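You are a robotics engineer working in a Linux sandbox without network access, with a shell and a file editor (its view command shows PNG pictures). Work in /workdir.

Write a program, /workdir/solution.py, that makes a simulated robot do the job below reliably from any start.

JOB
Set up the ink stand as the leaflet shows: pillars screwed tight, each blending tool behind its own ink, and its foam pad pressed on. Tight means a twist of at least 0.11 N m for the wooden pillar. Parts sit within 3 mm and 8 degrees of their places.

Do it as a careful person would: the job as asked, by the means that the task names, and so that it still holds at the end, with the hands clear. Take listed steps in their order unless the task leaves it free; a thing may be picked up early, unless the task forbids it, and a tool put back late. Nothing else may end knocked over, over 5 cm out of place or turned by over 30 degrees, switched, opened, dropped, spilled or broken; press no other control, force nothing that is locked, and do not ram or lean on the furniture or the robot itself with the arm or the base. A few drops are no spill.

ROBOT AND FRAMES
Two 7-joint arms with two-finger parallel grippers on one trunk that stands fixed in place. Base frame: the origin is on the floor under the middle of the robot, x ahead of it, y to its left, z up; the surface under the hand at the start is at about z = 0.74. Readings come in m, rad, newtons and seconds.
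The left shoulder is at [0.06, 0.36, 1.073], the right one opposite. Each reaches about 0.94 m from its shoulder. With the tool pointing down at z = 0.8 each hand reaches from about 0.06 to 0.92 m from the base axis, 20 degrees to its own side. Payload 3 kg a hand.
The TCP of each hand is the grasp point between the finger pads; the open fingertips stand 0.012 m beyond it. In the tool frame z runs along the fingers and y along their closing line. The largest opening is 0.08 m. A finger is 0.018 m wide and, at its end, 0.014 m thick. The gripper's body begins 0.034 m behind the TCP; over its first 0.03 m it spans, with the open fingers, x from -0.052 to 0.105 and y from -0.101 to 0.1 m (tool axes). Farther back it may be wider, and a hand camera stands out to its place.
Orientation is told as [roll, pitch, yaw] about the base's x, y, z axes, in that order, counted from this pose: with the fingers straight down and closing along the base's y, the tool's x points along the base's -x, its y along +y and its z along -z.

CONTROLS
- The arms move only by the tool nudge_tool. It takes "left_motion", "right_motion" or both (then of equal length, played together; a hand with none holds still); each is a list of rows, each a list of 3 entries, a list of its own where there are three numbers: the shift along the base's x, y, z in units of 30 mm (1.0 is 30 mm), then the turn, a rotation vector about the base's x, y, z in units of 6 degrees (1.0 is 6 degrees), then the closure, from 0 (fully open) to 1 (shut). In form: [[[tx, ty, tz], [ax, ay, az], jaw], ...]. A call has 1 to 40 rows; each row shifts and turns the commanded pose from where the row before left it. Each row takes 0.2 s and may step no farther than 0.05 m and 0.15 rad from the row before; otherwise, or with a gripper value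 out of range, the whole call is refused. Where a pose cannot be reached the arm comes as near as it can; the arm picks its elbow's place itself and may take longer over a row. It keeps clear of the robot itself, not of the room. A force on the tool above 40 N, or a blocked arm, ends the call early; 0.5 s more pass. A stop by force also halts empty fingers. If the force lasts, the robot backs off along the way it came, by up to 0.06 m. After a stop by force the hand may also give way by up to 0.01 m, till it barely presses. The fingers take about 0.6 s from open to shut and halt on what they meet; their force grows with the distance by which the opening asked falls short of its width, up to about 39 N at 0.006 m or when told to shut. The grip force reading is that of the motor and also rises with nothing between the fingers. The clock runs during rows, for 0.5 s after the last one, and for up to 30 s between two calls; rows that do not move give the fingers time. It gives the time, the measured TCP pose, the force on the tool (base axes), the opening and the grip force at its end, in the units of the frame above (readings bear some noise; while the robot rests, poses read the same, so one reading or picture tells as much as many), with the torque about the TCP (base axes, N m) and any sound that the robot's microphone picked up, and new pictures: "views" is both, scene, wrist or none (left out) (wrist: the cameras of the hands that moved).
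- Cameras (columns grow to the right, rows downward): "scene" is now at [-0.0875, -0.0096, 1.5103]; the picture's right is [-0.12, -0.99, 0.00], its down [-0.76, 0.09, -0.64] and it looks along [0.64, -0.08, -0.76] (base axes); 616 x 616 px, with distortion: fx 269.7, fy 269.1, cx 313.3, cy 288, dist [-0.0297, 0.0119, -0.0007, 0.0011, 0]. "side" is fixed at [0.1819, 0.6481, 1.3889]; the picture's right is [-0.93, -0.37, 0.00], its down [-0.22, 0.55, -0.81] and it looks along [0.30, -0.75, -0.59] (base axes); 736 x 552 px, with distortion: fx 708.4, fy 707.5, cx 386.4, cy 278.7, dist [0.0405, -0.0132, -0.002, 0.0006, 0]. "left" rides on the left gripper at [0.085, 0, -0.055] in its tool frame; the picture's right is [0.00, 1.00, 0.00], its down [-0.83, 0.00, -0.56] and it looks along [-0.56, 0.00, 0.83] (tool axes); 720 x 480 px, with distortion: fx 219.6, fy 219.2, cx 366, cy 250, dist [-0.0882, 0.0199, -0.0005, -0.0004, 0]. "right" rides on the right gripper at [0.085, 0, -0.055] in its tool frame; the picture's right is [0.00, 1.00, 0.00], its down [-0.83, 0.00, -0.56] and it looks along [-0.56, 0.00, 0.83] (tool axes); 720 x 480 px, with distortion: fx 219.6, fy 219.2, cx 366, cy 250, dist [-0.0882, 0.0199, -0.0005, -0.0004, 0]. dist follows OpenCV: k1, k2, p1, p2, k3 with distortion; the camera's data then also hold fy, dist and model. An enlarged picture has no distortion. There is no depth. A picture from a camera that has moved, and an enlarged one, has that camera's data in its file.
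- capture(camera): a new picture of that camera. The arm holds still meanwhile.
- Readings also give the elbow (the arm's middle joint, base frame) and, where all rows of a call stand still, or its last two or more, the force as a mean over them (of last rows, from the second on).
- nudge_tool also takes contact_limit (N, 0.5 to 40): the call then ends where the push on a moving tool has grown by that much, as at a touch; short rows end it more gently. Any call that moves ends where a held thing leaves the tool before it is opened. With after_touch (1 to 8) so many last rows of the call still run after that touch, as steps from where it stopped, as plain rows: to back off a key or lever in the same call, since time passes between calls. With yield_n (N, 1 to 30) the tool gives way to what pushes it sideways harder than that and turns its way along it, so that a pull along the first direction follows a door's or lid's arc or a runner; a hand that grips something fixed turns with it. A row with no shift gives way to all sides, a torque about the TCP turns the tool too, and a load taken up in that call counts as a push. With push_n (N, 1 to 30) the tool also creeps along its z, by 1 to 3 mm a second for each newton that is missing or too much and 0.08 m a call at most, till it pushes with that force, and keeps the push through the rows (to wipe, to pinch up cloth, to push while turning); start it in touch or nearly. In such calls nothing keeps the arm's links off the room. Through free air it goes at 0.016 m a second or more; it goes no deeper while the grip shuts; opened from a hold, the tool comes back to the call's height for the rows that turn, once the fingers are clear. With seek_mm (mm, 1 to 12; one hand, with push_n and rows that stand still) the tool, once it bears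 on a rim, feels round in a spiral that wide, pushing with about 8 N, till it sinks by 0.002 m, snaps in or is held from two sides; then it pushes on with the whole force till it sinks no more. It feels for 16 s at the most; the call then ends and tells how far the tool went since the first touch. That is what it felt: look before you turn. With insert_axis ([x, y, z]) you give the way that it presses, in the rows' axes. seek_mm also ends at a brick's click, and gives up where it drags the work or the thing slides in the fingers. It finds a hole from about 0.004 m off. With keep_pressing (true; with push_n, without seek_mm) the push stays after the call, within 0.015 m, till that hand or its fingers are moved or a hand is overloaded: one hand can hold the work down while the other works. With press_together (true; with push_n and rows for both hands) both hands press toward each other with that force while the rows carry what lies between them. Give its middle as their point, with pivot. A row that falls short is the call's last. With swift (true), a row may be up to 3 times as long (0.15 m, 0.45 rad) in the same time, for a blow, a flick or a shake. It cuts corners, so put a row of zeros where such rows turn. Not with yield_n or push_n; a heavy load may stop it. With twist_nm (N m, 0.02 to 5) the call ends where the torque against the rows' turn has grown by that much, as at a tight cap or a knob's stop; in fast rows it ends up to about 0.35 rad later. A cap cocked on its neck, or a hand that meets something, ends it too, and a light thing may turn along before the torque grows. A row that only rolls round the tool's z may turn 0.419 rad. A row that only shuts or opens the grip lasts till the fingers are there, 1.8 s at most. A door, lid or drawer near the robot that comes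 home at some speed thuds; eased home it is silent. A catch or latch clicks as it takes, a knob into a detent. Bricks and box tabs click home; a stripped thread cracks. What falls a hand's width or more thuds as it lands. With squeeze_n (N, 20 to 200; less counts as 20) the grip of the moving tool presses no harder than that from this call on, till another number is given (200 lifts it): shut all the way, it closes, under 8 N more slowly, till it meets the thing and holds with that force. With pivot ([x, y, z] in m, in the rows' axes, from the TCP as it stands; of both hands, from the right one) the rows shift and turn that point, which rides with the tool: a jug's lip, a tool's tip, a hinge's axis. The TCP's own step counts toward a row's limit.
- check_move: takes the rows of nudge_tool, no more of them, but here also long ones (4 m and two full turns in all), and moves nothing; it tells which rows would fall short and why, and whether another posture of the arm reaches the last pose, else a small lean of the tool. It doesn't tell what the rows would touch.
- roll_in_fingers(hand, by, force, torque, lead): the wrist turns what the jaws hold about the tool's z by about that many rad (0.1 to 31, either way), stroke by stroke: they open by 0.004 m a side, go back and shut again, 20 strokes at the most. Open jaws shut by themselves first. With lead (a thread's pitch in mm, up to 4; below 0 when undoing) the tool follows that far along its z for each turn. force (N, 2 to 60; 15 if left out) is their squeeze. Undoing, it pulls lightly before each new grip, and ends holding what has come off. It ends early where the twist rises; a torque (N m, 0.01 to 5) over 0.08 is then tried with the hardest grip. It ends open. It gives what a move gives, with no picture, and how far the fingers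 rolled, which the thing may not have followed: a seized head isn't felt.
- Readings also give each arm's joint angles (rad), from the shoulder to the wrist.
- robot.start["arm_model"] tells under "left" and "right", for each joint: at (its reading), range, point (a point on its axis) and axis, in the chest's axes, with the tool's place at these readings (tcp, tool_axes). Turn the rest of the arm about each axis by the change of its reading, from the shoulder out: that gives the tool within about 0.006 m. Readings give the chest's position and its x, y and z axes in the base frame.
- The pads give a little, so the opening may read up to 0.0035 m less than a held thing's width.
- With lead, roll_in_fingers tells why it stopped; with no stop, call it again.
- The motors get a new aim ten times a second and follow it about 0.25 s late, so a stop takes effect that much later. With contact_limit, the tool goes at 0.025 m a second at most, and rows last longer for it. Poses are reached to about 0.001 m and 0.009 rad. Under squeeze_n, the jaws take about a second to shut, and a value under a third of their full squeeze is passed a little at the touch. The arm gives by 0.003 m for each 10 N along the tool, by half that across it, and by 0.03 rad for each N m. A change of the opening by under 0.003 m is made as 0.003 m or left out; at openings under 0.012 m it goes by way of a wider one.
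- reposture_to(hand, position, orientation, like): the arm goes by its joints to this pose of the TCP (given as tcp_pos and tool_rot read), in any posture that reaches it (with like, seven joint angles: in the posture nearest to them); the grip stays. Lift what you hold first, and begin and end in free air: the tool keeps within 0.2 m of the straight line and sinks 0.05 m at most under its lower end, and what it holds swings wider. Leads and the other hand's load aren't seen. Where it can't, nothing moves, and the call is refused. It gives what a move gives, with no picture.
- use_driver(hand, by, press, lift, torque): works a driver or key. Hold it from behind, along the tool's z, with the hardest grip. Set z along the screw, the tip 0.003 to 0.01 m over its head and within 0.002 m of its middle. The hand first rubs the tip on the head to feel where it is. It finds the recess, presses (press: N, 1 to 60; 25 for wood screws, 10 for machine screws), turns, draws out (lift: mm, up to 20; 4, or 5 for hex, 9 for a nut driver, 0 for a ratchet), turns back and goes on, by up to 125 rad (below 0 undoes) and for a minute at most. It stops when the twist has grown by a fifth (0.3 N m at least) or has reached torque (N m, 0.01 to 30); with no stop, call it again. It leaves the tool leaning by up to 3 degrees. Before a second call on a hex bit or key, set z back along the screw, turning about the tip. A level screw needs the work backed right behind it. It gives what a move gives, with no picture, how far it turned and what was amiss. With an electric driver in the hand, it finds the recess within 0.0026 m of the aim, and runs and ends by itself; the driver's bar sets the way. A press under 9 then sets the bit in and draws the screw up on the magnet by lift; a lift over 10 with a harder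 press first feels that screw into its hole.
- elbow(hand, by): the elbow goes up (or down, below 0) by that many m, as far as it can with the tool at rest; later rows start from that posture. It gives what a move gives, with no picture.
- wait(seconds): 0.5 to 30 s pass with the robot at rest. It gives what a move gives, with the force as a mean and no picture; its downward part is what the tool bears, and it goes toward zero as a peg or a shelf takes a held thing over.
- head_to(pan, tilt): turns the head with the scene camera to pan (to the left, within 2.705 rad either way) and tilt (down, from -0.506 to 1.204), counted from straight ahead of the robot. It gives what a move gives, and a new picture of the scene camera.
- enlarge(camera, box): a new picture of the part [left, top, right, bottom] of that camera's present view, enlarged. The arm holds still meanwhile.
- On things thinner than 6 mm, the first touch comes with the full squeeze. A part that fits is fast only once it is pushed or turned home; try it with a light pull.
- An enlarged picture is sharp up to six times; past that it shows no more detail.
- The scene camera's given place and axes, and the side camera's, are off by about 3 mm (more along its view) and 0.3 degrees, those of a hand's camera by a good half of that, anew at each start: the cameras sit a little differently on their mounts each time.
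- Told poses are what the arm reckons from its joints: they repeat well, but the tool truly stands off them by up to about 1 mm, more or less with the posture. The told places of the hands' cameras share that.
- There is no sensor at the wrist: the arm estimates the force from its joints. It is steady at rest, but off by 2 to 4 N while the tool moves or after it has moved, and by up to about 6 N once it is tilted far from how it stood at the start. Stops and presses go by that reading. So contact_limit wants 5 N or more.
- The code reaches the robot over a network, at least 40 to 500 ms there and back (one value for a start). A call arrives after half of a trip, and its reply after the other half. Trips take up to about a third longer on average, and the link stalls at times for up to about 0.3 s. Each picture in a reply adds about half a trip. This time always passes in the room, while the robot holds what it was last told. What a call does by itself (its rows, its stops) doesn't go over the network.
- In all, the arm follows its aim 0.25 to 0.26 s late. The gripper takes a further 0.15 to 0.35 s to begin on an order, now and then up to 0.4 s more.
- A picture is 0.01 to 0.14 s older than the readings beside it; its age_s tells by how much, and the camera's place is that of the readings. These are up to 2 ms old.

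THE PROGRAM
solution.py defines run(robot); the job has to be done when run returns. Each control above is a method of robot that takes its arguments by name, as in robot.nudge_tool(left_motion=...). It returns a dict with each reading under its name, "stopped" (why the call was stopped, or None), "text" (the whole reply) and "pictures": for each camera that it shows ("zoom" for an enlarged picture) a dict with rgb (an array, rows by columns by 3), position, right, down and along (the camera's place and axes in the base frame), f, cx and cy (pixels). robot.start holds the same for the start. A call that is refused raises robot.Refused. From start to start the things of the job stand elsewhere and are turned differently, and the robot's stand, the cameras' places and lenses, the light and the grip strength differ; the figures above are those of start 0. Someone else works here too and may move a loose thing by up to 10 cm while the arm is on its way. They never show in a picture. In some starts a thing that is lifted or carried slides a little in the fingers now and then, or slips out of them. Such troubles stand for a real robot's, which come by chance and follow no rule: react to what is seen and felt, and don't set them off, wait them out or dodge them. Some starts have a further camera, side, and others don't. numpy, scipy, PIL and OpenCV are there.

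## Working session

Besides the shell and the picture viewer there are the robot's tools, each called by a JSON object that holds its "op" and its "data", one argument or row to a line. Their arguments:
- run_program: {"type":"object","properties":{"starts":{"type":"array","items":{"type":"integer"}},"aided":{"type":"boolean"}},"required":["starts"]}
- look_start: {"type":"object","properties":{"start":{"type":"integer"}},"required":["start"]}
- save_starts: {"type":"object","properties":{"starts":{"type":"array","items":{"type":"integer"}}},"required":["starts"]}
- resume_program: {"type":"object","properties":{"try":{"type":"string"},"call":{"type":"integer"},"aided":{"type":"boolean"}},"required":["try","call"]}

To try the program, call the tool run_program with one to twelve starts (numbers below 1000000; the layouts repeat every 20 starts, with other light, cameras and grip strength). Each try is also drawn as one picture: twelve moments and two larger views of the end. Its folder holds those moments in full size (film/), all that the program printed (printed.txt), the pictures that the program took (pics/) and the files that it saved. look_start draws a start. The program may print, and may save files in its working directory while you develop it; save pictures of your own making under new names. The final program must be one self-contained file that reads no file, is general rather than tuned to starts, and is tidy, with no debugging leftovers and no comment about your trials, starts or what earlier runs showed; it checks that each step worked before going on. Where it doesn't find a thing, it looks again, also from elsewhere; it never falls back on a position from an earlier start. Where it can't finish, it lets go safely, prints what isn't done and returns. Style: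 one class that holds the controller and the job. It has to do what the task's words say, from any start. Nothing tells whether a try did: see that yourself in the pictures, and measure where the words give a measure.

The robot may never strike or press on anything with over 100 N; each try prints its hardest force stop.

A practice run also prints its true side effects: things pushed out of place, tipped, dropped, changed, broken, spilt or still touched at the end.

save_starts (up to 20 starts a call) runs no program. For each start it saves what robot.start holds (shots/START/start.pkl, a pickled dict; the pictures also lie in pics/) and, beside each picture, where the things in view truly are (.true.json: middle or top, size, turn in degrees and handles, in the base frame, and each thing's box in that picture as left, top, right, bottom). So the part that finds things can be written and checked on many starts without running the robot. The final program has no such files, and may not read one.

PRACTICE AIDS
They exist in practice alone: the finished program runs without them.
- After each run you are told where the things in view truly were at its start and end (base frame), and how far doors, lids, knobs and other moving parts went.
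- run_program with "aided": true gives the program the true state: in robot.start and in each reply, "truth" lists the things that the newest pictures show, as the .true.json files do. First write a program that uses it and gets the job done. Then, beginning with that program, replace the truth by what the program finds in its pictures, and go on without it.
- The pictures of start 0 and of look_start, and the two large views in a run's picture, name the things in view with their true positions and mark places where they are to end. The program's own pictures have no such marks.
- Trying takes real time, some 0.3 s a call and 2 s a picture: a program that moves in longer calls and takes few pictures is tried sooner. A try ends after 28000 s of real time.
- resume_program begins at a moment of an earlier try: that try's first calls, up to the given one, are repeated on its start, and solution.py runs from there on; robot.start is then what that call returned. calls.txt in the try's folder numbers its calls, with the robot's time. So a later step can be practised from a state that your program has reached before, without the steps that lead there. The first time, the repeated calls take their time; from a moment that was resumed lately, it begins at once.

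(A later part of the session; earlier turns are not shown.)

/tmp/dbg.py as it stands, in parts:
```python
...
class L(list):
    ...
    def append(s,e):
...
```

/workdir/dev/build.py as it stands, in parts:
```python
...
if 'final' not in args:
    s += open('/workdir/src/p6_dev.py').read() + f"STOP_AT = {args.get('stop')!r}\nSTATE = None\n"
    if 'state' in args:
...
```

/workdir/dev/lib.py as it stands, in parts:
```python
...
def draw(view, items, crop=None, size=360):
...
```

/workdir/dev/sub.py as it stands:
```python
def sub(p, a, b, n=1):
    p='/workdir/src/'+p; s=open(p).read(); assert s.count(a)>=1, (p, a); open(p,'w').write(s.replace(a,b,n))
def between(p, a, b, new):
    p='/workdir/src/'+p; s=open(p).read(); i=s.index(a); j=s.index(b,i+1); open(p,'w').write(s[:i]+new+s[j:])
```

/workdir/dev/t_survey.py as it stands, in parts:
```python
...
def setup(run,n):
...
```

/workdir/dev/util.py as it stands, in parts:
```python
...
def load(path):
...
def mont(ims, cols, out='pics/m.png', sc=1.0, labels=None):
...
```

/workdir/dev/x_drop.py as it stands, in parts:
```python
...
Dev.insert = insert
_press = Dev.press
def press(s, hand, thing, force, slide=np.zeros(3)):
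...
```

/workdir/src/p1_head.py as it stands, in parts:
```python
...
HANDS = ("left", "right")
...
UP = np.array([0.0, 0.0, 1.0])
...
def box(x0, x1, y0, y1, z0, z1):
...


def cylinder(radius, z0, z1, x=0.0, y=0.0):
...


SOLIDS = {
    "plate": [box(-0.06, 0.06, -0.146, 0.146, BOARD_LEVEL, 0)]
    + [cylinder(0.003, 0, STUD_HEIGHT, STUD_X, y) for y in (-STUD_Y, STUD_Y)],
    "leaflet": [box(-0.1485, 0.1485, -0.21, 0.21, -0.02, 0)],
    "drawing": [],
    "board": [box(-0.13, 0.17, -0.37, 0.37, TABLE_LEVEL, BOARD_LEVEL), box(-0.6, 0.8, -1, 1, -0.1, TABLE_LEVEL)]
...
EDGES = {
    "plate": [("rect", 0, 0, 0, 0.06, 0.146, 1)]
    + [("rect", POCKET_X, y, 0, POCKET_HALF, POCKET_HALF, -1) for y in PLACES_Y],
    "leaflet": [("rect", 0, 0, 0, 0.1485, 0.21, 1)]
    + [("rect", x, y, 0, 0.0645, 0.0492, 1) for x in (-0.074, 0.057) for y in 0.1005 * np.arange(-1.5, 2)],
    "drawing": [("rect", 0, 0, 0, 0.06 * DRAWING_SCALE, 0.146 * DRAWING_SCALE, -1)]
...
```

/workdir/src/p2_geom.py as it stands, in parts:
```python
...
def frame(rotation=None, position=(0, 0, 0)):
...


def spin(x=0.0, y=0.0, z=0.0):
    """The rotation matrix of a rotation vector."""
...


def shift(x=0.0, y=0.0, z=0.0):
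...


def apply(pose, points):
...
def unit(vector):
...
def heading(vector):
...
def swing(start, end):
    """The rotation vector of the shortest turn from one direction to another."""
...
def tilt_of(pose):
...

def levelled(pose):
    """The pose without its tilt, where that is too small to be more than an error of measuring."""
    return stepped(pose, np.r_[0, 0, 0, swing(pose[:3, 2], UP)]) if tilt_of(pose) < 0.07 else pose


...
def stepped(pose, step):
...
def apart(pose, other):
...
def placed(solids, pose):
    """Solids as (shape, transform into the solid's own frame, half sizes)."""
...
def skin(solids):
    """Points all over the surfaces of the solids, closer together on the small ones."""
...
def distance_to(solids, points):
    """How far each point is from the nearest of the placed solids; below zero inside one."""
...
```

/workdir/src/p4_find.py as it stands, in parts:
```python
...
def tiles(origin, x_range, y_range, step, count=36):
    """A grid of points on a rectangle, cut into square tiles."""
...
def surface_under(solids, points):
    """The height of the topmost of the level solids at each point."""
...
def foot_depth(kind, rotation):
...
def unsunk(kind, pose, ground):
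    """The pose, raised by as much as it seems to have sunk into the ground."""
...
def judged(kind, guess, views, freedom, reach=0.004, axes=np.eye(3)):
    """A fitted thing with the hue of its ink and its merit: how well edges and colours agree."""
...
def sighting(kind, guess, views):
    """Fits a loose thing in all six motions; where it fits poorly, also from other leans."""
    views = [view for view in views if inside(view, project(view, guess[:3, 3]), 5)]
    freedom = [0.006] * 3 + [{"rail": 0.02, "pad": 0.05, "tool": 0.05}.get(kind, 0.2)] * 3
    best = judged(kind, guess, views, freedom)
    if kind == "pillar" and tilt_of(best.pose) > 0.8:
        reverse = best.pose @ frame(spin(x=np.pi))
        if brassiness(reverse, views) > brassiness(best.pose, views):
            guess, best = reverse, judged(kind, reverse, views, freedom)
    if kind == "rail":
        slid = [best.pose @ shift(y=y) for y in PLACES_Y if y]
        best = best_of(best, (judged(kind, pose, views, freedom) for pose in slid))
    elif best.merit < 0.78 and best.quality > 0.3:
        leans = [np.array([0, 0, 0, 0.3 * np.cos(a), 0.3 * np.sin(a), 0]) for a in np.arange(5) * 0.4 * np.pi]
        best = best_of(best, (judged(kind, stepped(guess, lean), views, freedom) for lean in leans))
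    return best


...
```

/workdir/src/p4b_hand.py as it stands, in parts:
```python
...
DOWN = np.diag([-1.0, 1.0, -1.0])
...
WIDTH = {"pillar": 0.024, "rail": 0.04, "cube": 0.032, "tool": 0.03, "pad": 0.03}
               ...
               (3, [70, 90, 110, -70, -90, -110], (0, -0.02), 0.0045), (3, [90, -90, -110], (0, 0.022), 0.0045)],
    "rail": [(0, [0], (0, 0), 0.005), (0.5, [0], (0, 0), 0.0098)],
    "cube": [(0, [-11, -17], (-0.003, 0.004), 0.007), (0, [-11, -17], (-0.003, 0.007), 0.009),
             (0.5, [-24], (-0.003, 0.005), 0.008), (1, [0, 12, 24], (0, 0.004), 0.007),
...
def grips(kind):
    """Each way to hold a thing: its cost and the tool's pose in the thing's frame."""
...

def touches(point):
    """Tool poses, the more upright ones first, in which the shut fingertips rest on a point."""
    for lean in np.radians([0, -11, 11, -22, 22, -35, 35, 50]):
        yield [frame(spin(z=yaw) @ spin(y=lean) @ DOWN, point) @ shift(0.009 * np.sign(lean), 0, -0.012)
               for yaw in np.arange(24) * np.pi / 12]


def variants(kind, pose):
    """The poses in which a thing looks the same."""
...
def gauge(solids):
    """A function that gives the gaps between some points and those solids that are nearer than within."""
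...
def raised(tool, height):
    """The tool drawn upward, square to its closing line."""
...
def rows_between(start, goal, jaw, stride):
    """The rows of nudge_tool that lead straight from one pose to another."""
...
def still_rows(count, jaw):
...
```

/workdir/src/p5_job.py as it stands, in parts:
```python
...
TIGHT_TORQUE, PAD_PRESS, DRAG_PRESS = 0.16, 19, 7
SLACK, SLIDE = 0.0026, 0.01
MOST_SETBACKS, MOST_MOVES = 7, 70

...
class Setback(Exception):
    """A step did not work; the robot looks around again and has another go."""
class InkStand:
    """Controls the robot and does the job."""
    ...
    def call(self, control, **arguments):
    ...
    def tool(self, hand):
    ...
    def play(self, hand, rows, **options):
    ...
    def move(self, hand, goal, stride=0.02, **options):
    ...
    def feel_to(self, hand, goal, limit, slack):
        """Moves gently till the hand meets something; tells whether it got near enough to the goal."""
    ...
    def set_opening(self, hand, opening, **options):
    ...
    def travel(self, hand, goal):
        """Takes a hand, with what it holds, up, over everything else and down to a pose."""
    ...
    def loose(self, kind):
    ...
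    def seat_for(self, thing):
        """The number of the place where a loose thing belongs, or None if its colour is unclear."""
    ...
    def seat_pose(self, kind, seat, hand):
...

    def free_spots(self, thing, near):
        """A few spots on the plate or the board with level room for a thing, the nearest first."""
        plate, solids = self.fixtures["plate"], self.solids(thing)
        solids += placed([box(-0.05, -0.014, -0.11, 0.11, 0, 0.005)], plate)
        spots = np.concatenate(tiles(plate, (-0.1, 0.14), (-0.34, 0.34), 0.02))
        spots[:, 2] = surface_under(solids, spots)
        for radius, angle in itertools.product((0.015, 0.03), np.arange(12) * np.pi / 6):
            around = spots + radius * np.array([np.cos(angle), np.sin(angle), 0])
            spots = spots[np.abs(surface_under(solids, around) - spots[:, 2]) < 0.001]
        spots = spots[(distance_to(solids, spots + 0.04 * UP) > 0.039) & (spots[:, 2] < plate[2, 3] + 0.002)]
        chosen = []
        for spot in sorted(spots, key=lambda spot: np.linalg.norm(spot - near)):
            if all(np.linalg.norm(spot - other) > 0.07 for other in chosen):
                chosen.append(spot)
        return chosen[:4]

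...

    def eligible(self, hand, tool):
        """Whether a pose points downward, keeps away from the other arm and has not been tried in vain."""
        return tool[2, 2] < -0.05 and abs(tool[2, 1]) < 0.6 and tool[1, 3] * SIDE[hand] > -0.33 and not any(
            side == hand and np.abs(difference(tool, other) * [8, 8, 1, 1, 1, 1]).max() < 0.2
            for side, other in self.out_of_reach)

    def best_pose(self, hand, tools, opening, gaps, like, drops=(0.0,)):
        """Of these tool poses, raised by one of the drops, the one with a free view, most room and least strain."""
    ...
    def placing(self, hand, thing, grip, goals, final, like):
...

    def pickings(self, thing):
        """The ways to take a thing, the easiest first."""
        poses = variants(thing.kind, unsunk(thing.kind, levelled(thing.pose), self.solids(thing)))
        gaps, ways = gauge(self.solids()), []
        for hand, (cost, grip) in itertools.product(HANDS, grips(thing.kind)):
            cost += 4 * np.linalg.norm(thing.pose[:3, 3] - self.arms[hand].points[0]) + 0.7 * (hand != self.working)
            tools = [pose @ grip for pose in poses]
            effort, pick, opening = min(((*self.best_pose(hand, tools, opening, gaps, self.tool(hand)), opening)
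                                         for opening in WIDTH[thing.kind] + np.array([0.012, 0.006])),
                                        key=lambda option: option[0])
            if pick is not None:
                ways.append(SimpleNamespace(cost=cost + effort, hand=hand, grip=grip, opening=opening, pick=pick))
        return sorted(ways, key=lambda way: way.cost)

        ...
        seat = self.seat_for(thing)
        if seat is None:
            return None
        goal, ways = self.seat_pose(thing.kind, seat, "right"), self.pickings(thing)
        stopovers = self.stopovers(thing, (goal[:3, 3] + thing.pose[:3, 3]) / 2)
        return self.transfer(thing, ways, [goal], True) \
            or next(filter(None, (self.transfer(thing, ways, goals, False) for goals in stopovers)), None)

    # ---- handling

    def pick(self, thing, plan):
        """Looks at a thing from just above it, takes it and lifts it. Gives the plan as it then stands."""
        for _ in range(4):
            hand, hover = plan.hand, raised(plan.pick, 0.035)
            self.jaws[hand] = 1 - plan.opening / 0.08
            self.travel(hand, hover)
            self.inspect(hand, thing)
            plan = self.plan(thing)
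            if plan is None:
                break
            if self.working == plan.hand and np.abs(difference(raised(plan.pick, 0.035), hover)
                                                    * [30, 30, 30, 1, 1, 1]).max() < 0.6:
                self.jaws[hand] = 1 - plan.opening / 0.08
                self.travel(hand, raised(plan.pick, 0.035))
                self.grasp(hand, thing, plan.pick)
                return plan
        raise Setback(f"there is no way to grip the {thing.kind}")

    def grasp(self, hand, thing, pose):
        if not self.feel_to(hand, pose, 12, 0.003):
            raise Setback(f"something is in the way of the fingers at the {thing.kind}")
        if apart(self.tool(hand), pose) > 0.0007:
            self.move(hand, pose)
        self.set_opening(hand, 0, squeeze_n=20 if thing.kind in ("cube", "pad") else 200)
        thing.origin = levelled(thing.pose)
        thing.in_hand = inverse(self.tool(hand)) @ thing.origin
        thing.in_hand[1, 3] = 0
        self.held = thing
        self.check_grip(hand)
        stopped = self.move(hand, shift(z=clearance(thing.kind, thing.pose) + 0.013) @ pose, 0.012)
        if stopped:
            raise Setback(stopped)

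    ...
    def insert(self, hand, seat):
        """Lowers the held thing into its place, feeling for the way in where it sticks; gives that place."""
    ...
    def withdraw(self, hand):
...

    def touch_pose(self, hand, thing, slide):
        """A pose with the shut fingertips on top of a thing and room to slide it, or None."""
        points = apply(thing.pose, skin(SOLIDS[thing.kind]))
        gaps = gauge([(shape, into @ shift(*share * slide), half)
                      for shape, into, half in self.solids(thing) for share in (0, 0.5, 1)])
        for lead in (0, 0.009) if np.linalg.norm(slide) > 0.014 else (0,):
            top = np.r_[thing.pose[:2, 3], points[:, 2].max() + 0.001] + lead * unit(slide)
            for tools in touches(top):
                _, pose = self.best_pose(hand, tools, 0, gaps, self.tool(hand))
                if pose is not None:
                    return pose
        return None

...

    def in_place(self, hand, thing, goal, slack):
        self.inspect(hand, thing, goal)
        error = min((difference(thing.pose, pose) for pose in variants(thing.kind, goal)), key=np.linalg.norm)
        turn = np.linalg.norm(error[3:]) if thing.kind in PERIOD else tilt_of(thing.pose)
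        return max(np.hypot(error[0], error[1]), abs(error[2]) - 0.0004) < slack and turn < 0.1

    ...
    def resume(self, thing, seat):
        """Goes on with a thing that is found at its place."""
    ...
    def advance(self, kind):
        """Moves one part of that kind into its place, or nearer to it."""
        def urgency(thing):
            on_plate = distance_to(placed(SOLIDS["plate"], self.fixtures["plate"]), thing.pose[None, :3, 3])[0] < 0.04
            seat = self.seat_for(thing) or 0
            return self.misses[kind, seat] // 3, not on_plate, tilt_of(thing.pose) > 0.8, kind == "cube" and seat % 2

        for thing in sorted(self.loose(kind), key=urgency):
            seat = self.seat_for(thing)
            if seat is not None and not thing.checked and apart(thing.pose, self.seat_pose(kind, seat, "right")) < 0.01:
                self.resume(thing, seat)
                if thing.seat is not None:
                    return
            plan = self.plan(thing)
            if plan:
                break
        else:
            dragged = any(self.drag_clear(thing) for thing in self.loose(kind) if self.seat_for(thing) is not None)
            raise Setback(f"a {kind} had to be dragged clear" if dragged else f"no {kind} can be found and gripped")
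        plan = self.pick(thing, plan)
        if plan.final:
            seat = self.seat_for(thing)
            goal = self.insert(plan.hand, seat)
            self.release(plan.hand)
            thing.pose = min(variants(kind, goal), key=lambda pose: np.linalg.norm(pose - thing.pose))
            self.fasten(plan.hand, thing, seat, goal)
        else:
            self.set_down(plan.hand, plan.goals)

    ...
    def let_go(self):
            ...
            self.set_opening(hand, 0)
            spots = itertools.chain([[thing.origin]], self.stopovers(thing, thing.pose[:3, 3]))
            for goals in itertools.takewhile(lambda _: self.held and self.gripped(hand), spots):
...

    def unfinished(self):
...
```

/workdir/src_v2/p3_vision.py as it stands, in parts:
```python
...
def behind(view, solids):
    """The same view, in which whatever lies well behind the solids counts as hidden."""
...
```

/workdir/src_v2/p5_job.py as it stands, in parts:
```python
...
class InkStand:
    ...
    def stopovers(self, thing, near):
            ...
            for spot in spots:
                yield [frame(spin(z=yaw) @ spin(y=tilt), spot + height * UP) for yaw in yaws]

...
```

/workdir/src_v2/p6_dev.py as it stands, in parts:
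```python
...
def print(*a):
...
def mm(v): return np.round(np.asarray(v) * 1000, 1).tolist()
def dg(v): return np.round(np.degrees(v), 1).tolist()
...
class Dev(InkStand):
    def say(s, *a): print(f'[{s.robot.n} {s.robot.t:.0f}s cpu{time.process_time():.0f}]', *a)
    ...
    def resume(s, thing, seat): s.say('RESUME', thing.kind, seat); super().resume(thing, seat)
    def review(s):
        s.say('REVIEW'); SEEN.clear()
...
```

```bash
cd /workdir && cat dev/t_pad.py | cut -c1-220 && OMP_NUM_THREADS=1 python dev/t_pad.py inspect rail 021_start22 021_start27 021_start33 021_start37 020_start36 020_start38 | cut -c1-200 && PYTHONPATH=dev python - <<'E'
from sub import *
f='p5_job.py'
sub('p2_geom.py','''def levelled(pose):
    """The pose without its tilt, where that is too small to be more than an error of measuring."""
    return stepped(pose, np.r_[0, 0, 0, swing(pose[:3, 2], UP)]) if tilt_of(pose) < 0.07 else pose''','''def levelled(pose, limit=0.07):
    """The pose without its tilt, where that is small enough to be ignored."""
    return stepped(pose, np.r_[0, 0, 0, swing(pose[:3, 2], UP)]) if tilt_of(pose) < limit else pose''')
sub('p4b_hand.py','''    "rail": [(0, [0], (0, 0), 0.005), (0.5, [0], (0, 0), 0.0098)],''','''    "rail": [(0, [0], (0, 0), 0.005), (0.5, [0], (0, 0), 0.0098)]
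    + [(3 + 20 * abs(x), [0], (x, 0), 0.0098) for x in (0.066, -0.066, 0.13, -0.13)],''')
sub('p4b_hand.py','def touches(point):','def touches(point, yaws):')
sub('p4b_hand.py','for yaw in np.arange(24) * np.pi / 12]','for yaw in yaws]')
between(f,'    def free_spots(','    def eligible','''    def blocker(self, thing):
        """Another loose thing that lies where this one belongs, or None."""
        body = apply(self.seat_pose(thing.kind, self.seat_for(thing), "right"), skin(SOLIDS[thing.kind]))
        return next((other for other in self.things if other.seat is None and other is not thing
                     and distance_to(placed(SOLIDS[other.kind], other.pose), body).min() < 0.001), None)

    def free_spots(self, thing):
        """A few spots on the plate or the board with level room for a thing, the handiest first."""
        plate, solids = self.fixtures["plate"], self.solids(thing)
        solids += placed([box(-0.05, -0.014, -0.11, 0.11, 0, 0.005)], plate)
        spots = np.concatenate(tiles(plate, (-0.1, 0.14), (-0.34, 0.34), 0.02))
        spots[:, 2] = surface_under(solids, spots)
        for radius, angle in itertools.product((0.015, 0.03), np.arange(12) * np.pi / 6):
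            around = spots + radius * np.array([np.cos(angle), np.sin(angle), 0])
            spots = spots[np.abs(surface_under(solids, around) - spots[:, 2]) < 0.001]
        spots = spots[(distance_to(solids, spots + 0.04 * UP) > 0.039) & (spots[:, 2] < plate[2, 3] + 0.002)]
        goal = self.seat_pose(thing.kind, self.seat_for(thing) or 0, "right")
        costs = np.linalg.norm(spots - (goal[:3, 3] + thing.pose[:3, 3]) / 2, axis=1)
        if thing.kind != "pillar":
            costs -= 8 * np.minimum(distance_to(solids, spots + 0.13 * UP), 0.125)
        chosen = []
        for spot in spots[np.argsort(costs)]:
            if all(np.linalg.norm(spot - other) > 0.07 for other in chosen):
                chosen.append(spot)
        return chosen[:4]

    def stopovers(self, thing):
        """Groups of poses in which to set a thing down to grip it anew, the most useful first."""
        if thing.kind == "rail":
            yield from ([self.fixtures["plate"] @ shift(-0.015, y, 0.0045)] for y in (0, 0.06, -0.06))
            return
        spots = self.free_spots(thing)
        for tilt in {"pillar": [0, np.pi / 2], "tool": [1.42]}.get(thing.kind, [0, 0.5, np.pi / 2, 1.8]):
            height = foot_depth(thing.kind, spin(y=tilt)) + 0.0005
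            sectors = (np.arange(12).reshape(4, 3) + 5 * self.moves) * np.pi / 6
            for yaws, spot in itertools.product(sectors if tilt else sectors[:1], spots):
                yield [frame(spin(z=yaw) @ spin(y=tilt), spot + height * UP)
                       for yaw in (yaws if tilt or thing.kind == "cube" else [0])]

''')
between(f,'    def pickings(','    # ---- handling','''    def pickings(self, thing, pose):
        """The ways to take a thing at a pose, the easiest first; a slanting thing may be taken as if it were level."""
        solids, ways = self.solids(thing), []
        gaps = gauge(solids + placed(SOLIDS[thing.kind], pose))
        stances = [levelled(pose)] + [levelled(pose, 0.6)] * (0.07 < tilt_of(pose) < 0.6)
        for stance, hand, (cost, grip) in itertools.product(stances, HANDS, grips(thing.kind)):
            exact = stance is stances[0] and {"pillar": grip[2, 2] < -0.99, "rail": cost < 1}.get(thing.kind, True)
            cost += 4 * np.linalg.norm(pose[:3, 3] - self.arms[hand].points[0]) + 0.7 * (hand != self.working)
            tools = [variant @ grip for variant in variants(thing.kind, unsunk(thing.kind, stance, solids))]
            effort, pick, opening = min(((*self.best_pose(hand, tools, opening, gaps, self.tool(hand)), opening)
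                                         for opening in WIDTH[thing.kind] + np.array([0.012, 0.006])),
                                        key=lambda option: option[0])
            if pick is not None:
                ways.append(SimpleNamespace(cost=cost + effort, hand=hand, grip=grip, opening=opening, pick=pick,
                                            stance=stance, exact=exact))
        return sorted(ways, key=lambda way: way.cost)

    def transfer(self, thing, ways, goals, final):
        """The best of the ways to take a thing with which it can be put at one of the goals, or None."""
        best, least = None, np.inf
        for way in ways:
            if way.cost < least and (way.exact or not final):
                effort, place = self.placing(way.hand, thing, way.grip, goals, final, way.pick)
                if way.cost + effort < least:
                    best, least = SimpleNamespace(**vars(way), place=place, goals=goals, final=final), way.cost + effort
        return best

    def plan(self, thing):
        """How to take a thing to its place or, where it is not due or no grip allows that, to a stopover."""
        seat = self.seat_for(thing)
        if seat is None:
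            return None
        ways, due = self.pickings(thing, thing.pose), thing.kind == self.unfinished()[0] and not self.blocker(thing)
        direct = due and self.transfer(thing, ways, [self.seat_pose(thing.kind, seat, "right")], True)
        detours = (self.transfer(thing, ways, goals, False) for goals in self.stopovers(thing))
        return direct or next(filter(None, detours), None)

''')
sub(f,'''                self.grasp(hand, thing, plan.pick)
''','''                thing.origin = plan.stance
                self.grasp(hand, thing, plan.pick)
''')
sub(f,'''        thing.origin = levelled(thing.pose)
''','')
sub(f,'self.stopovers(thing, thing.pose[:3, 3])','self.stopovers(thing)')
between(f,'    def touch_pose(','    def in_place','''    def touch_pose(self, hand, thing, point, slide, yaws=np.arange(24) * np.pi / 12):
        """A pose with the shut fingertips at a point, from which they have room to slide a thing."""
        gaps = gauge([(shape, into @ shift(*share * slide), half)
                      for shape, into, half in self.solids(thing) for share in (0, 0.5, 1)])
        for tools in touches(point, yaws):
            _, pose = self.best_pose(hand, tools, 0, gaps, self.tool(hand), (0, 0.003))
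            if pose is not None:
                return pose
        raise Setback(f"the fingertips cannot get at the {thing.kind}")

    def press(self, hand, thing, force, slide=np.zeros(3), lead=0.0):
        """Presses on the top of a thing with the shut fingertips, and drags it along if asked to."""
        top = np.r_[thing.pose[:2, 3], apply(thing.pose, skin(SOLIDS[thing.kind]))[:, 2].max() + 0.001]
        pose = self.touch_pose(hand, thing, top + lead * unit(slide), slide)
        self.set_opening(hand, 0, squeeze_n=200)
        self.travel(hand, shift(z=0.008) @ pose)
        idle = self.readings[hand + "_contact_force"][2]
        self.move(hand, shift(z=-0.007) @ pose, contact_limit=6)
        rows = rows_between(pose, shift(*slide) @ pose, 1.0, 0.003) + still_rows(8, 1.0)
        self.play(hand, rows, push_n=force)
        felt = self.readings[hand + "_contact_force"][2] - idle
        self.withdraw(hand)
        self.set_opening(hand, WIDTH[thing.kind] + 0.012)
        if felt < force - DRAG_PRESS:
            raise Setback(f"the {thing.kind} did not take the press")

    def push(self, hand, thing, slide):
        """Pushes a thing along from behind with the shut fingertips."""
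        way, body = unit(slide), apply(thing.pose, skin(SOLIDS[thing.kind]))
        point = np.r_[thing.pose[:2, 3], body[:, 2].min() + 0.002]
        point += (((body - point) @ way).min() - 0.018) * way
        pose = self.touch_pose(hand, thing, point, slide + 0.008 * way, heading(way) + np.arange(4) * np.pi / 2)
        self.set_opening(hand, 0, squeeze_n=200)
        self.travel(hand, raised(pose, 0.03))
        if self.feel_to(hand, pose, 8, 0.003):
            self.feel_to(hand, shift(*slide + 0.008 * way) @ pose, 8, 0.003)
        self.withdraw(hand)

    def shove(self, thing):
        """Slides a thing that the fingers cannot get around to where there is more room; tells whether it could."""
        solids, body = self.solids(thing), apply(shift(z=0.004) @ thing.pose, skin(SOLIDS[thing.kind]))
        halo = thing.pose[:3, 3] + skin([cylinder(0.03, 0, 0.01), cylinder(0.07, 0.04, 0.09)])

        def promise(slide):
            gaps = [distance_to(solids, body + share * slide).min() for share in np.linspace(0, 1, 5)]
            if min(gaps) < min(gaps[0], 0) - 0.0005:
                return 0.0
            room = np.minimum(distance_to(solids, halo + slide), 0.02).mean()
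            return room + bool(slide.any() and self.pickings(thing, shift(*slide) @ thing.pose))

        angles = heading(variants(thing.kind, thing.pose)[0][:3, 1]) + np.arange(16) * np.pi / 8
        slides = [length * spin(z=angle)[:, 0] for length in (0.025, 0.05) for angle in angles]
        ranking = sorted(zip(map(promise, slides), slides), key=lambda pair: -pair[0])
        slides = [slide for value, slide in ranking[:8] if value > max(promise(0 * slide), 0.5 * ranking[0][0])]
        hands = sorted(HANDS, key=lambda hand: np.linalg.norm(thing.pose[:3, 3] - self.arms[hand].points[0]))
        drags = [functools.partial(self.press, force=DRAG_PRESS, lead=lead) for lead in (0, 0.009)]
        for method, slide, hand in itertools.product([self.push] + drags, slides, hands):
            with contextlib.suppress(Setback):
                method(hand, thing, slide=slide)
                return True
        return False

''')
between(f,'        for thing in sorted(self.loose(kind), key=urgency):','        plan = self.pick(thing, plan)','''        things = sorted((thing for thing in self.loose(kind) if self.seat_for(thing) is not None), key=urgency)
        things = [self.blocker(thing) or thing for thing in things]
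        for thing in things:
            seat = self.seat_for(thing)
            if thing.kind == kind and seat is not None and not thing.checked \\
                    and apart(thing.pose, self.seat_pose(kind, seat, "right")) < 0.01:
                self.resume(thing, seat)
                if thing.seat is not None:
                    return
            plan = self.plan(thing)
            if plan:
                break
        else:
            shoved = any(map(self.shove, things))
            raise Setback("a part had to be shoved clear" if shoved else f"no {kind} can be found and gripped")
''')
sub('p4_find.py','''    freedom = [0.006] * 3 + [{"rail": 0.02, "pad": 0.05, "tool": 0.05}.get(kind, 0.2)] * 3
''','''    freedom = [0.006] * 3 + [0.05 if kind in ("pad", "tool") else 0.2] * 3
''')
sub('p4_find.py','''    elif best.merit < 0.78''','''    if best.merit < 0.78''')
E
echo; OMP_NUM_THREADS=1 python dev/t_pad.py inspect rail 021_start22 021_start27 021_start33 021_start37 020_start36 020_start38 | cut -c1-200;  OMP_NUM_THREADS=1 python dev/t_survey.py -v 023_start21:327 023_start23:280 023_start26:352 023_start29:280 | grep -o "^0[^ ]* [0-9]*\|[A-Z]* *rail[^;]*"
```

```text
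"""t_pad.py inspect|held kind runs... : repeats the close looks of dev runs offline"""
import sys,re,time; sys.path.insert(0,'/workdir/dev')
import lib
from lib import *
from multiprocessing import Pool
cv2.setNumThreads(1)
mode,kind=sys.argv[1:3]
def job(run):
    out=[]
    for line in open(f'/workdir/runs/{run}/trace.txt'):
        m=re.match(r'\[(\d+) .*?\] '+mode+' '+kind,line)
        if not m: continue
        n=int(m.group(1))
        try: v,e=runview(run,n)
        except KeyError: continue
        s=InkStand(SimpleNamespace(start=dict(pickle.load(open('/workdir/shots/0/start.pkl','rb')),pictures={}))); s.fixtures=e['fixtures']; s.things=[SimpleNamespace(**t) for t in e['things']]; h=e['camera']
        s.look=lambda *a:v; s.tool=lambda h:e['tool']
        if mode=='held':
            op=float(re.search(r'open (\S+)',line).group(1)); s.opening=lambda h:op
            tr=min((t for k,t in e['truth'].items() if kind in k),key=lambda t:np.linalg.norm(t['centre']-e['tool'][:3,3]))
            c=[t for t in s.things if t.kind==kind and hasattr(t,'in_hand') and t.seat is None]
            t=s.held=min(c,key=lambda t:abs((t.hue or 0)-np.mean(INKS.get(tr['name'].split()[0],(0,0)))))
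            f=lambda:s.inspect_held(h)
        else:
            t=min((t for t in s.things if t.kind==kind),key=lambda t:np.linalg.norm(project(v,t.pose[:3,3])-np.array(v.image.shape[1::-1])/2)); f=lambda:s.inspect(h,t)
        R=[]; j=lib.best_of
        def jj(*a,**k): r=j(*a,**k); r.quality=getattr(r,'quality',r.merit); R.append(r); return r
        lib.best_of=jj; t0=time.time()
        try: f(); ok=''
        except Setback as x: ok='SETBACK'
        lib.best_of=j
        r=min(R,key=lambda r:np.abs(r.pose-t.pose).sum()) if R else None
        k,tr=min(((k,x) for k,x in e['truth'].items() if kind in k),key=lambda x:np.linalg.norm(x[1]['centre']-t.pose[:3,3]))
        d=(apply(t.pose,[0,0,-.026*(kind=='tool')])-tr['centre'])*1000
        out.append((run,n,k.split()[0],d.round(1),round(np.degrees(tilt_of(t.pose)),1),tr['tilt'],r and round(r.quality,2),r and round(r.merit,2),ok,round(time.time()-t0,1)))
    return out
with Pool(2) as p: R=sum(p.map(job,sys.argv[3:]),[])
R=[r if r[6] else r[:6]+(1,1)+r[8:] for r in R]; E=np.array([r[3] for r in R if not r[8]]); print(len(R),'mean',E.mean(0).round(2),'sd',E.std(0).round(2),'time',np.mean([r[-1] for r in R]).round(2),'q',np.percentile([r[6
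for r in R:
    if np.hypot(*r[3][:2])>1.9 or abs(r[3][2])>2 or abs(r[4]-r[5])>4 or r[8] or r[7]<.7: print(*r)
12 mean [-0.04 -0.02  0.39] sd [0.34 0.46 0.45] time 0.27 q [0.91 0.93 0.95]

12 mean [-0.04 -0.02  0.38] sd [0.34 0.46 0.44] time 0.25 q [0.91 0.93 0.95]
023_start21 327
 rail m0.84 hNone [92, 7, -8] t23
023_start23 280
 rail m0.90 hNone [84, 2, -11] t4
023_start26 352
 rail m0.92 hNone [83, 1, -10] t7
023_start29 280
 rail m0.85 hNone [82, 4, -10] t5
```

```bash
cd /workdir && grep -c "def shove" src/p5_job.py && cat > /tmp/v.py <<'E'
import sys; sys.path.insert(0,'/workdir/dev')
from t_survey import *
ims=[]
for c in (('023_start21',327),('023_start23',280),('023_start29',280)):
    st=pickle.loads(pickle.load(open(f'/workdir/runs/{c[0]}/log.pkl','rb'))[1][c[1]]); s,V,T=setup(*c); s.things=st['things']; r=s.loose('rail')[0]
    views=[behind(v,s.solids(r)) for v,_ in V]; x=sighting('rail',r.pose,views); print(x.merit,np.degrees(tilt_of(x.pose)),x.pose[:3,2],x.pose[:3,3]-T['five hole rail']['centre'])
    EDGES['rail'].append(("rect", 0, 0, -0.004, 0.02, 0.142, 0))
    for a in (-.25,0,.25):
        y=judged('rail',levelled(r.pose,1)@frame(spin(y=a)),views,[.006]*3+[.2]*3); print('  ',a,round(y.merit,2),np.degrees(tilt_of(y.pose)).round(),y.pose[:3,2].round(2),(y.pose[:3,3]-T['five hole rail']['centre']).round(4))
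    EDGES['rail'].pop()
    ims+=[draw(V[k][0],[],crop=(apply(x.pose,[0,-.11,0]),.06),size=300) for k in (0,1)]
mont(ims,6,sc=.7)
E
OMP_NUM_THREADS=1 python /tmp/v.py
```

```text
1
0.8373816984387656 22.983224838508526 [-0.3903 -0.0128  0.9206] [-0.0012 -0.0007 -0.0006]
   -0.25 0.85 23.0 [-0.39 -0.01  0.92] [-0.0011 -0.0007 -0.0006]
   0 0.88 16.0 [-0.28 -0.    0.96] [-0.0008 -0.0005 -0.0007]
   0.25 0.86 14.0 [-0.25 -0.    0.97] [-0.0008 -0.0003 -0.0004]
0.9481831424002681 10.253791184909893 [0.178  0.0006 0.984 ] [ 0.0002 -0.0005 -0.0007]
   -0.25 0.88 4.0 [ 0.07 -0.    1.  ] [ 0.0004 -0.0004 -0.002 ]
   0 0.88 4.0 [ 0.07 -0.    1.  ] [ 0.0004 -0.0004 -0.0022]
   0.25 0.89 11.0 [0.18 0.   0.98] [ 0.0003 -0.0006 -0.0008]
0.9031052391844298 10.146741740880294 [ 0.1762 -0.0004  0.9844] [ 0.0006  0.0001 -0.0003]
   -0.25 0.87 7.0 [ 0.12 -0.    0.99] [-0.0002 -0.     -0.    ]
   0 0.86 6.0 [ 0.1 -0.   1. ] [ 0.0001 -0.     -0.0003]
   0.25 0.93 12.0 [0.2  0.   0.98] [0.0004 0.0001 0.0004]
```

View /workdir/pics/m.png

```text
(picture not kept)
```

```bash
cd /workdir && cat > dev/t_state.py <<'E'
"""t_state.py run:call... : what the planner would do from a saved state"""
import sys,time; sys.path.insert(0,'/workdir/dev')
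from lib import *
def load_state(a):
    run,n=a.split(':'); s=InkStand(SimpleNamespace(start=dict(pickle.load(open('/workdir/shots/0/start.pkl','rb')),pictures={})))
    vars(s).update(pickle.loads(pickle.load(open(f'/workdir/runs/{run}/log.pkl','rb'))[1][int(n)])); return s
if __name__=='__main__':
  for a in sys.argv[1:]:
    s=load_state(a); P=s.fixtures['plate']; t0=time.time()
    sh=lambda p:f"{(apply(inverse(P),p[:3,3])*1000).round()} {np.degrees(Rotation.from_matrix(p[:3,:3]@DOWN).as_euler('xyz')).round()}"
    tp=s.touch_pose
    def touch(hand,thing,point,slide,*y): p=tp(hand,thing,point,slide,*y); print(a,'push' if y else 'drag',hand,(slide*1000).round(),sh(p)); raise KeyError
    def pick(t,p): print(a,'pick',t.kind,s.seat_for(t),p.hand,p.final,sh(p.pick),'->',sh(p.place)); raise KeyError
    s.touch_pose=touch; s.pick=pick; s.resume=lambda *a:None
    try: s.advance(s.unfinished()[0])
    except (KeyError,Setback) as e: print('  ',e,round(time.time()-t0),'s')
E
OMP_NUM_THREADS=1 python dev/t_state.py 023_start21:327 023_start23:340 023_start26:352 023_start29:280 023_start31:477 023_start31:632 023_start31:699 023_start35:492; python dev/build.py stop=tool state=023_start29:280 extra=dev/x_drop.py set='SEED=0;INJECT=[]'
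```

```text
023_start21:327 drag right [  1. -50.   0.] [92.  7. 13.] [0. 0. 0.]
    3 s
023_start23:340 drag left [  0. -50.   0.] [85.  2. 10.] [0. 0. 0.]
    3 s
023_start26:352 drag right [ -0. -50.   0.] [83.  1.  8.] [0. 0. 0.]
    2 s
023_start29:280 drag left [ -0. -50.   0.] [82.  4.  9.] [0. 0. 0.]
    3 s
023_start31:477 pick cube 1 left False [-102.   43.    0.] [  1. -23. -13.] -> [ -87. -220.    9.] [  0.  65. 180.]
    1 s
023_start31:632 pick cube 1 left False [-62. 256.   7.] [  -1.    0. -120.] -> [ -87. -220.    3.] [  0.  61. 180.]
    1 s
023_start31:699 drag left [ 30. -40.   0.] [139. 159.  27.] [  0.   0. -30.]
    20 s
023_start35:492 drag right [-50.   1.   0.] [-26. -43.  28.] [  0. -11.   0.]
    9 s
['/workdir/src/p1_head.py', '/workdir/src/p2_geom.py', '/workdir/src/p3_vision.py', '/workdir/src/p4_find.py', '/workdir/src/p4b_hand.py', '/workdir/src/p5_job.py'] 1794 lines
```

{"op": "resume_program", "data": {
  "try": "023_start29",
  "call": 280,
  "aided": true
}}

```text
start 29: the program ran to its end; ended at 726 s after 30 calls; force stops 0; side effects: none; picture: runs/024_start29/film.png
truly, at the start (base frame, m): five hole rail middle [0.655, 0.02, 0.764], turned -90.0 degrees; brown ink cube middle [0.382, -0.106, 0.755], turned 176.0 degrees; brown blending tool middle [0.59, 0.275, 0.793], turned -90.0 degrees; brown foam pad middle [0.488, 0.292, 0.755], turned -171.0 degrees; blue ink cube middle [0.43, 0.073, 0.76], turned -84.0 degrees; blue blending tool middle [0.65, 0.25, 0.793], turned -90.0 degrees; blue foam pad middle [0.435, 0.32, 0.755], turned -90.0 degrees; green ink cube middle [0.639, -0.336, 0.76], turned 19.0 degrees; green blending tool middle [0.65, 0.3, 0.793], turned -90.0 degrees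; green foam pad middle [0.505, 0.35, 0.755], turned -90.0 degrees; red ink cube middle [0.536, -0.242, 0.76], turned -134.0 degrees; red blending tool middle [0.59, 0.325, 0.793], turned -90.0 degrees; red foam pad middle [0.435, 0.26, 0.755], turned -90.0 degrees; yellow ink cube middle [0.439, -0.309, 0.76], turned -10.0 degrees; yellow blending tool middle [0.65, 0.35, 0.793], turned -90.0 degrees; yellow foam pad middle [0.487, 0.242, 0.755], turned 102.0 degrees
truly, at the end (base frame, m): five hole rail middle [0.607, 0.024, 0.759], turned -91.0 degrees; brown ink cube middle [0.381, -0.106, 0.755], turned 177.0 degrees; brown blending tool middle [0.59, 0.275, 0.793], turned -90.0 degrees; brown foam pad middle [0.488, 0.292, 0.755], turned -171.0 degrees; blue ink cube middle [0.43, 0.073, 0.76], turned -84.0 degrees; blue blending tool middle [0.65, 0.25, 0.793], turned -90.0 degrees; blue foam pad middle [0.435, 0.32, 0.755], turned -90.0 degrees; green ink cube middle [0.639, -0.336, 0.76], turned 19.0 degrees; green blending tool middle [0.65, 0.3, 0.793], turned -90.0 degrees; green foam pad middle [0.505, 0.35, 0.755], turned -90.0 degrees; red ink cube middle [0.536, -0.242, 0.76], turned -134.0 degrees; red blending tool middle [0.59, 0.325, 0.793], turned -90.0 degrees; red foam pad middle [0.435, 0.26, 0.755], turned -90.0 degrees; yellow ink cube middle [0.439, -0.309, 0.76], turned -10.0 degrees; yellow blending tool middle [0.65, 0.35, 0.793], turned -90.0 degrees; yellow foam pad middle [0.487, 0.242, 0.755], turned 102.0 degrees
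Traceback (most recent call last):
  File "solution.py", line 1761, in run
    try: d.run()
         ~~~~~^^
  File "solution.py", line 1638, in run
    self.work()
    ~~~~~~~~~^^
  File "solution.py", line 1630, in work
    self.advance(self.unfinished()[0])
    ~~~~~~~~~~~~^^^^^^^^^^^^^^^^^^^^^^
  File "solution.py", line 1723, in advance
    super().advance(kind)
    ~~~~~~~~~~~~~~~^^^^^^
  File "solution.py", line 1575, in advance
    shoved = any(map(self.shove, things))
  File "solution.py", line 1512, in shove
    method(hand, thing, slide=slide)
    ~~~~~~^^^^^^^^^^^^^^^^^^^^^^^^^^
TypeError: press() got an unexpected keyword argument 'lead'

[309 700s cpu26] END ['rail', 'cube', 'tool', 'pad']
[310 700s cpu26] END true errors {'rail': [194.5], 'cube': [341.9, 64.7, 384.7, 222.3, 247.0], 'tool': [173.5, 211.2, 297.4, 352.2, 429.9], 'pad': [223.5, 302.6, 350.8, 326.7, 335.2]}
```

```bash
cd /workdir && python - <<'E'
s=open('dev/x_drop.py').read()
s=s[:s.index('_press = Dev.press')]
open('dev/x_drop.py','w').write(s)
s=open('src/p6_dev.py').read()
s=s.replace("    def review(s):","""    def touch_pose(s, hand, thing, point, slide, *yaws):
        p = super().touch_pose(hand, thing, point, slide, *yaws)
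        if slide.any(): s.say('Note', 'PUSH' if yaws else 'DRAG', hand, thing.kind, mm(apply(inverse(s.plates[hand]), thing.pose[:3, 3])), dg(tilt_of(thing.pose)), 'by', mm(slide))
        return p
    def review(s):""")
open('src/p6_dev.py','w').write(s)
E
cat > dev/ev.sh <<'E'
#!/bin/bash
# ev.sh RUNPREFIX [max lines]: events of the recovery
for d in /workdir/runs/$1*; do echo "== $(basename $d)"; awk '/ADVANCE/{k=$NF} /Note|Setback|NOT IN|RESUME|Error|passed its limit|blocked|None$|final False/{print} /^     /{if($1==k && ($NF!="t0"||k=="rail") && k!="pillar")print}' $d/trace.txt | grep -v "injected\|shoved clear\|plan pillar.*False\|^Setback.*left the tool" | sed 's/; the commanded.*//; s/ cpu[0-9]*//; s/, / /g; s/ [0-9]*s\]/]/; s/\([0-9]\)\.[0-9]\([] ]\)/\1\2/g; s/final False open [0-9.]*//; s/cost [0-9.]* //; s/Note //; s/rpy //g' | awk '{a=$2 $3 $4; if(!(a==p && $2=="plan")) print; p=a}' | cut -c1-115 | head -${2:-25}; done
E
chmod +x dev/ev.sh; python dev/build.py stop=tool state=023_start29:280 extra=dev/x_drop.py set='SEED=0;INJECT=[]'
```

```text
['/workdir/src/p1_head.py', '/workdir/src/p2_geom.py', '/workdir/src/p3_vision.py', '/workdir/src/p4_find.py', '/workdir/src/p4b_hand.py', '/workdir/src/p5_job.py'] 1793 lines
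```

{"op": "resume_program", "data": {
  "try": "023_start29",
  "call": 280,
  "aided": true
}}

```text
start 29: the program ran to its end; ended at 1118 s after 241 calls; force stops 0; side effects: none; picture: runs/025_start29/film.png
truly, at the start (base frame, m): five hole rail middle [0.655, 0.02, 0.764], turned -90.0 degrees; brown ink cube middle [0.382, -0.106, 0.755], turned 176.0 degrees; brown blending tool middle [0.59, 0.275, 0.793], turned -90.0 degrees; brown foam pad middle [0.488, 0.292, 0.755], turned -171.0 degrees; blue ink cube middle [0.43, 0.073, 0.76], turned -84.0 degrees; blue blending tool middle [0.65, 0.25, 0.793], turned -90.0 degrees; blue foam pad middle [0.435, 0.32, 0.755], turned -90.0 degrees; green ink cube middle [0.639, -0.336, 0.76], turned 19.0 degrees; green blending tool middle [0.65, 0.3, 0.793], turned -90.0 degrees; green foam pad middle [0.505, 0.35, 0.755], turned -90.0 degrees; red ink cube middle [0.536, -0.242, 0.76], turned -134.0 degrees; red blending tool middle [0.59, 0.325, 0.793], turned -90.0 degrees; red foam pad middle [0.435, 0.26, 0.755], turned -90.0 degrees; yellow ink cube middle [0.439, -0.309, 0.76], turned -10.0 degrees; yellow blending tool middle [0.65, 0.35, 0.793], turned -90.0 degrees; yellow foam pad middle [0.487, 0.242, 0.755], turned 102.0 degrees
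truly, at the end (base frame, m): five hole rail middle [0.61, -0.006, 0.759], turned -90.0 degrees; brown ink cube middle [0.381, -0.106, 0.755], turned 177.0 degrees; brown blending tool middle [0.59, 0.275, 0.793], turned -90.0 degrees; brown foam pad middle [0.488, 0.292, 0.755], turned -171.0 degrees; blue ink cube middle [0.43, 0.073, 0.76], turned -84.0 degrees; blue blending tool middle [0.65, 0.25, 0.793], turned -90.0 degrees; blue foam pad middle [0.435, 0.32, 0.755], turned -90.0 degrees; green ink cube middle [0.639, -0.336, 0.76], turned 19.0 degrees; green blending tool middle [0.65, 0.3, 0.793], turned -90.0 degrees; green foam pad middle [0.505, 0.35, 0.755], turned -90.0 degrees; red ink cube middle [0.536, -0.242, 0.76], turned -134.0 degrees; red blending tool middle [0.59, 0.325, 0.793], turned -90.0 degrees; red foam pad middle [0.435, 0.26, 0.755], turned -90.0 degrees; yellow ink cube middle [0.439, -0.309, 0.76], turned -10.0 degrees; yellow blending tool middle [0.65, 0.35, 0.793], turned -90.0 degrees; yellow foam pad middle [0.487, 0.242, 0.755], turned 102.0 degrees
Not done: 1 of 1 rails are not in place.
Not done: 5 of 5 cubes are not in place.
Not done: 5 of 5 tools are not in place.
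Not done: 5 of 5 pads are not in place.
[520 1117s cpu126] END ['rail', 'cube', 'tool', 'pad']
[521 1117s cpu126] END true errors {'rail': [99.5], 'cube': [341.9, 64.7, 384.7, 222.3, 247.0], 'tool': [173.5, 211.2, 297.4, 352.2, 429.9], 'pad': [223.5, 302.6, 350.8, 326.7, 335.2]}
```

```bash
cd /workdir && dev/ev.sh 025 40
```

```text
== 025_start29
[309] plan rail 0 None
[309] DRAG left rail [82 3 -8] 11 by [-0 -50 0]
     rail 0.94 None [608 8 759] tilt 11 yaw -0 | five err [0 -0 0] t14
[352] plan rail 0 None
[352] DRAG left rail [83 -11 -8] 11 by [-0 -25 0]
     rail 0.94 None [609 3 758] tilt 9 yaw 0 | five err [-0 -0 0] t13
[395] plan rail 0 None
[395] DRAG left rail [85 -17 -9] 9 by [0 -25 0]
     rail 0.95 None [609 -6 759] tilt 1 yaw 0 | five err [-0 -0 0] t3
[438] plan rail 0 None
[438] DRAG right rail [84 -26 -8] 1 by [0 -25 0]
     rail 0.92 None [609 -6 759] tilt 2 yaw 0 | five err [-0 -0 0] t4
[476] plan rail 0 None
Setback: no rail can be found and gripped
     rail 0.92 None [610 -6 758] tilt 2 yaw -0 | five err [0 0 -0] t4
[506] plan rail 0 None
[506] DRAG right rail [85 -25 -9] 2 by [-0 -25 0]
```

```bash
cd /workdir && PYTHONPATH=dev python - <<'E'
from sub import *
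f='p5_job.py'
sub('p4b_hand.py','''(0.5, [0], (0, 0), 0.0098)]
    + [(3 + 20 * abs(x), [0], (x, 0), 0.0098) for x in (0.066, -0.066, 0.13, -0.13)],''','''(0.5, [0], (0, 0), 0.0098), (4, [0], (0, 0), 0.012), (6, [0], (0, 0), 0.0132)]
    + [(3 + 20 * abs(x), [0], (x, 0), 0.0098) for x in (0.066, -0.066, 0.127, -0.127, 0.137, -0.137)],''')
between(f,'    def touch_pose(','        gaps = gauge([(shape','''    def touch_pose(self, hand, thing, point, slide, turns=24):
        """A pose with the shut fingertips at a point, from which they have room to slide a thing."""
''')
sub(f,'touches(point, yaws):','touches(point, heading(slide) + np.arange(turns) * 2 * np.pi / turns):')
sub(f,'heading(way) + np.arange(4) * np.pi / 2)','4 if thing.kind == "pad" else 24)')
sub(f,'.min() - 0.018) * way','.min() - 0.02) * way')
sub(f,'MOST_SETBACKS, MOST_MOVES = 7, 70','MOST_SETBACKS, MOST_MOVES = 10, 70')
E
OMP_NUM_THREADS=1 python dev/t_state.py 025_start29:309 025_start29:352 025_start29:438 025_start29:506 023_start21:327 023_start23:340 | grep -v " s$"; grep "ADVANCE rail" runs/023_start21/trace.txt | cut -c1-6 | tr '\n' ' '
```

```text
025_start29:309 pick rail 0 right False [85.  4.  9.] [11.  0. 89.] -> [-15.  -0.  17.] [-0.  0. 90.]
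025_start29:352 pick rail 0 right False [ 86. -12.   9.] [12. -0. 90.] -> [-15.  -0.  17.] [-0.  0. 90.]
025_start29:438 drag right [  0. -25.   0.] [ 85. -26.  12.] [0. 0. 0.]
025_start29:506 drag right [ -0. -25.   0.] [ 85. -26.  12.] [ 0.  0. -0.]
023_start21:327 pick rail 0 left False [92.  7. 13.] [  0.   0. -88.] -> [-15.   0.  16.] [  0.   0. -90.]
023_start23:340 drag left [  0. -50.   0.] [85.  2. 10.] [0. 0. 0.]
[282 6 [327 7 [357 7 [397 8 [440 9 [483 1 [525 1 
```

```bash
cd /workdir && PYTHONPATH=dev python - <<'E'
from sub import *
sub('p4b_hand.py','''for x in (0.066, -0.066, 0.127, -0.127, 0.137, -0.137)],''','''for x in (0.066, -0.066, 0.13, -0.13)]
    + [(7, [25], (0.139, 0), 0.0105), (7, [-25], (-0.139, 0), 0.0105)],''')
E
OMP_NUM_THREADS=1 python dev/t_state.py 025_start29:438 025_start29:506 | grep -v " s$"; python dev/build.py stop=tool state=023_start29:280 extra=dev/x_drop.py set='SEED=0;INJECT=[]'
```

```text
025_start29:438 pick rail 0 right False [  85. -170.    1.] [ -0. -25.  90.] -> [ -15. -203.   14.] [ -0. -25.  90.]
025_start29:506 pick rail 0 right False [  85. -169.    0.] [  0. -25.  90.] -> [ -15. -203.   14.] [ -0. -25.  90.]
['/workdir/src/p1_head.py', '/workdir/src/p2_geom.py', '/workdir/src/p3_vision.py', '/workdir/src/p4_find.py', '/workdir/src/p4b_hand.py', '/workdir/src/p5_job.py'] 1794 lines
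```

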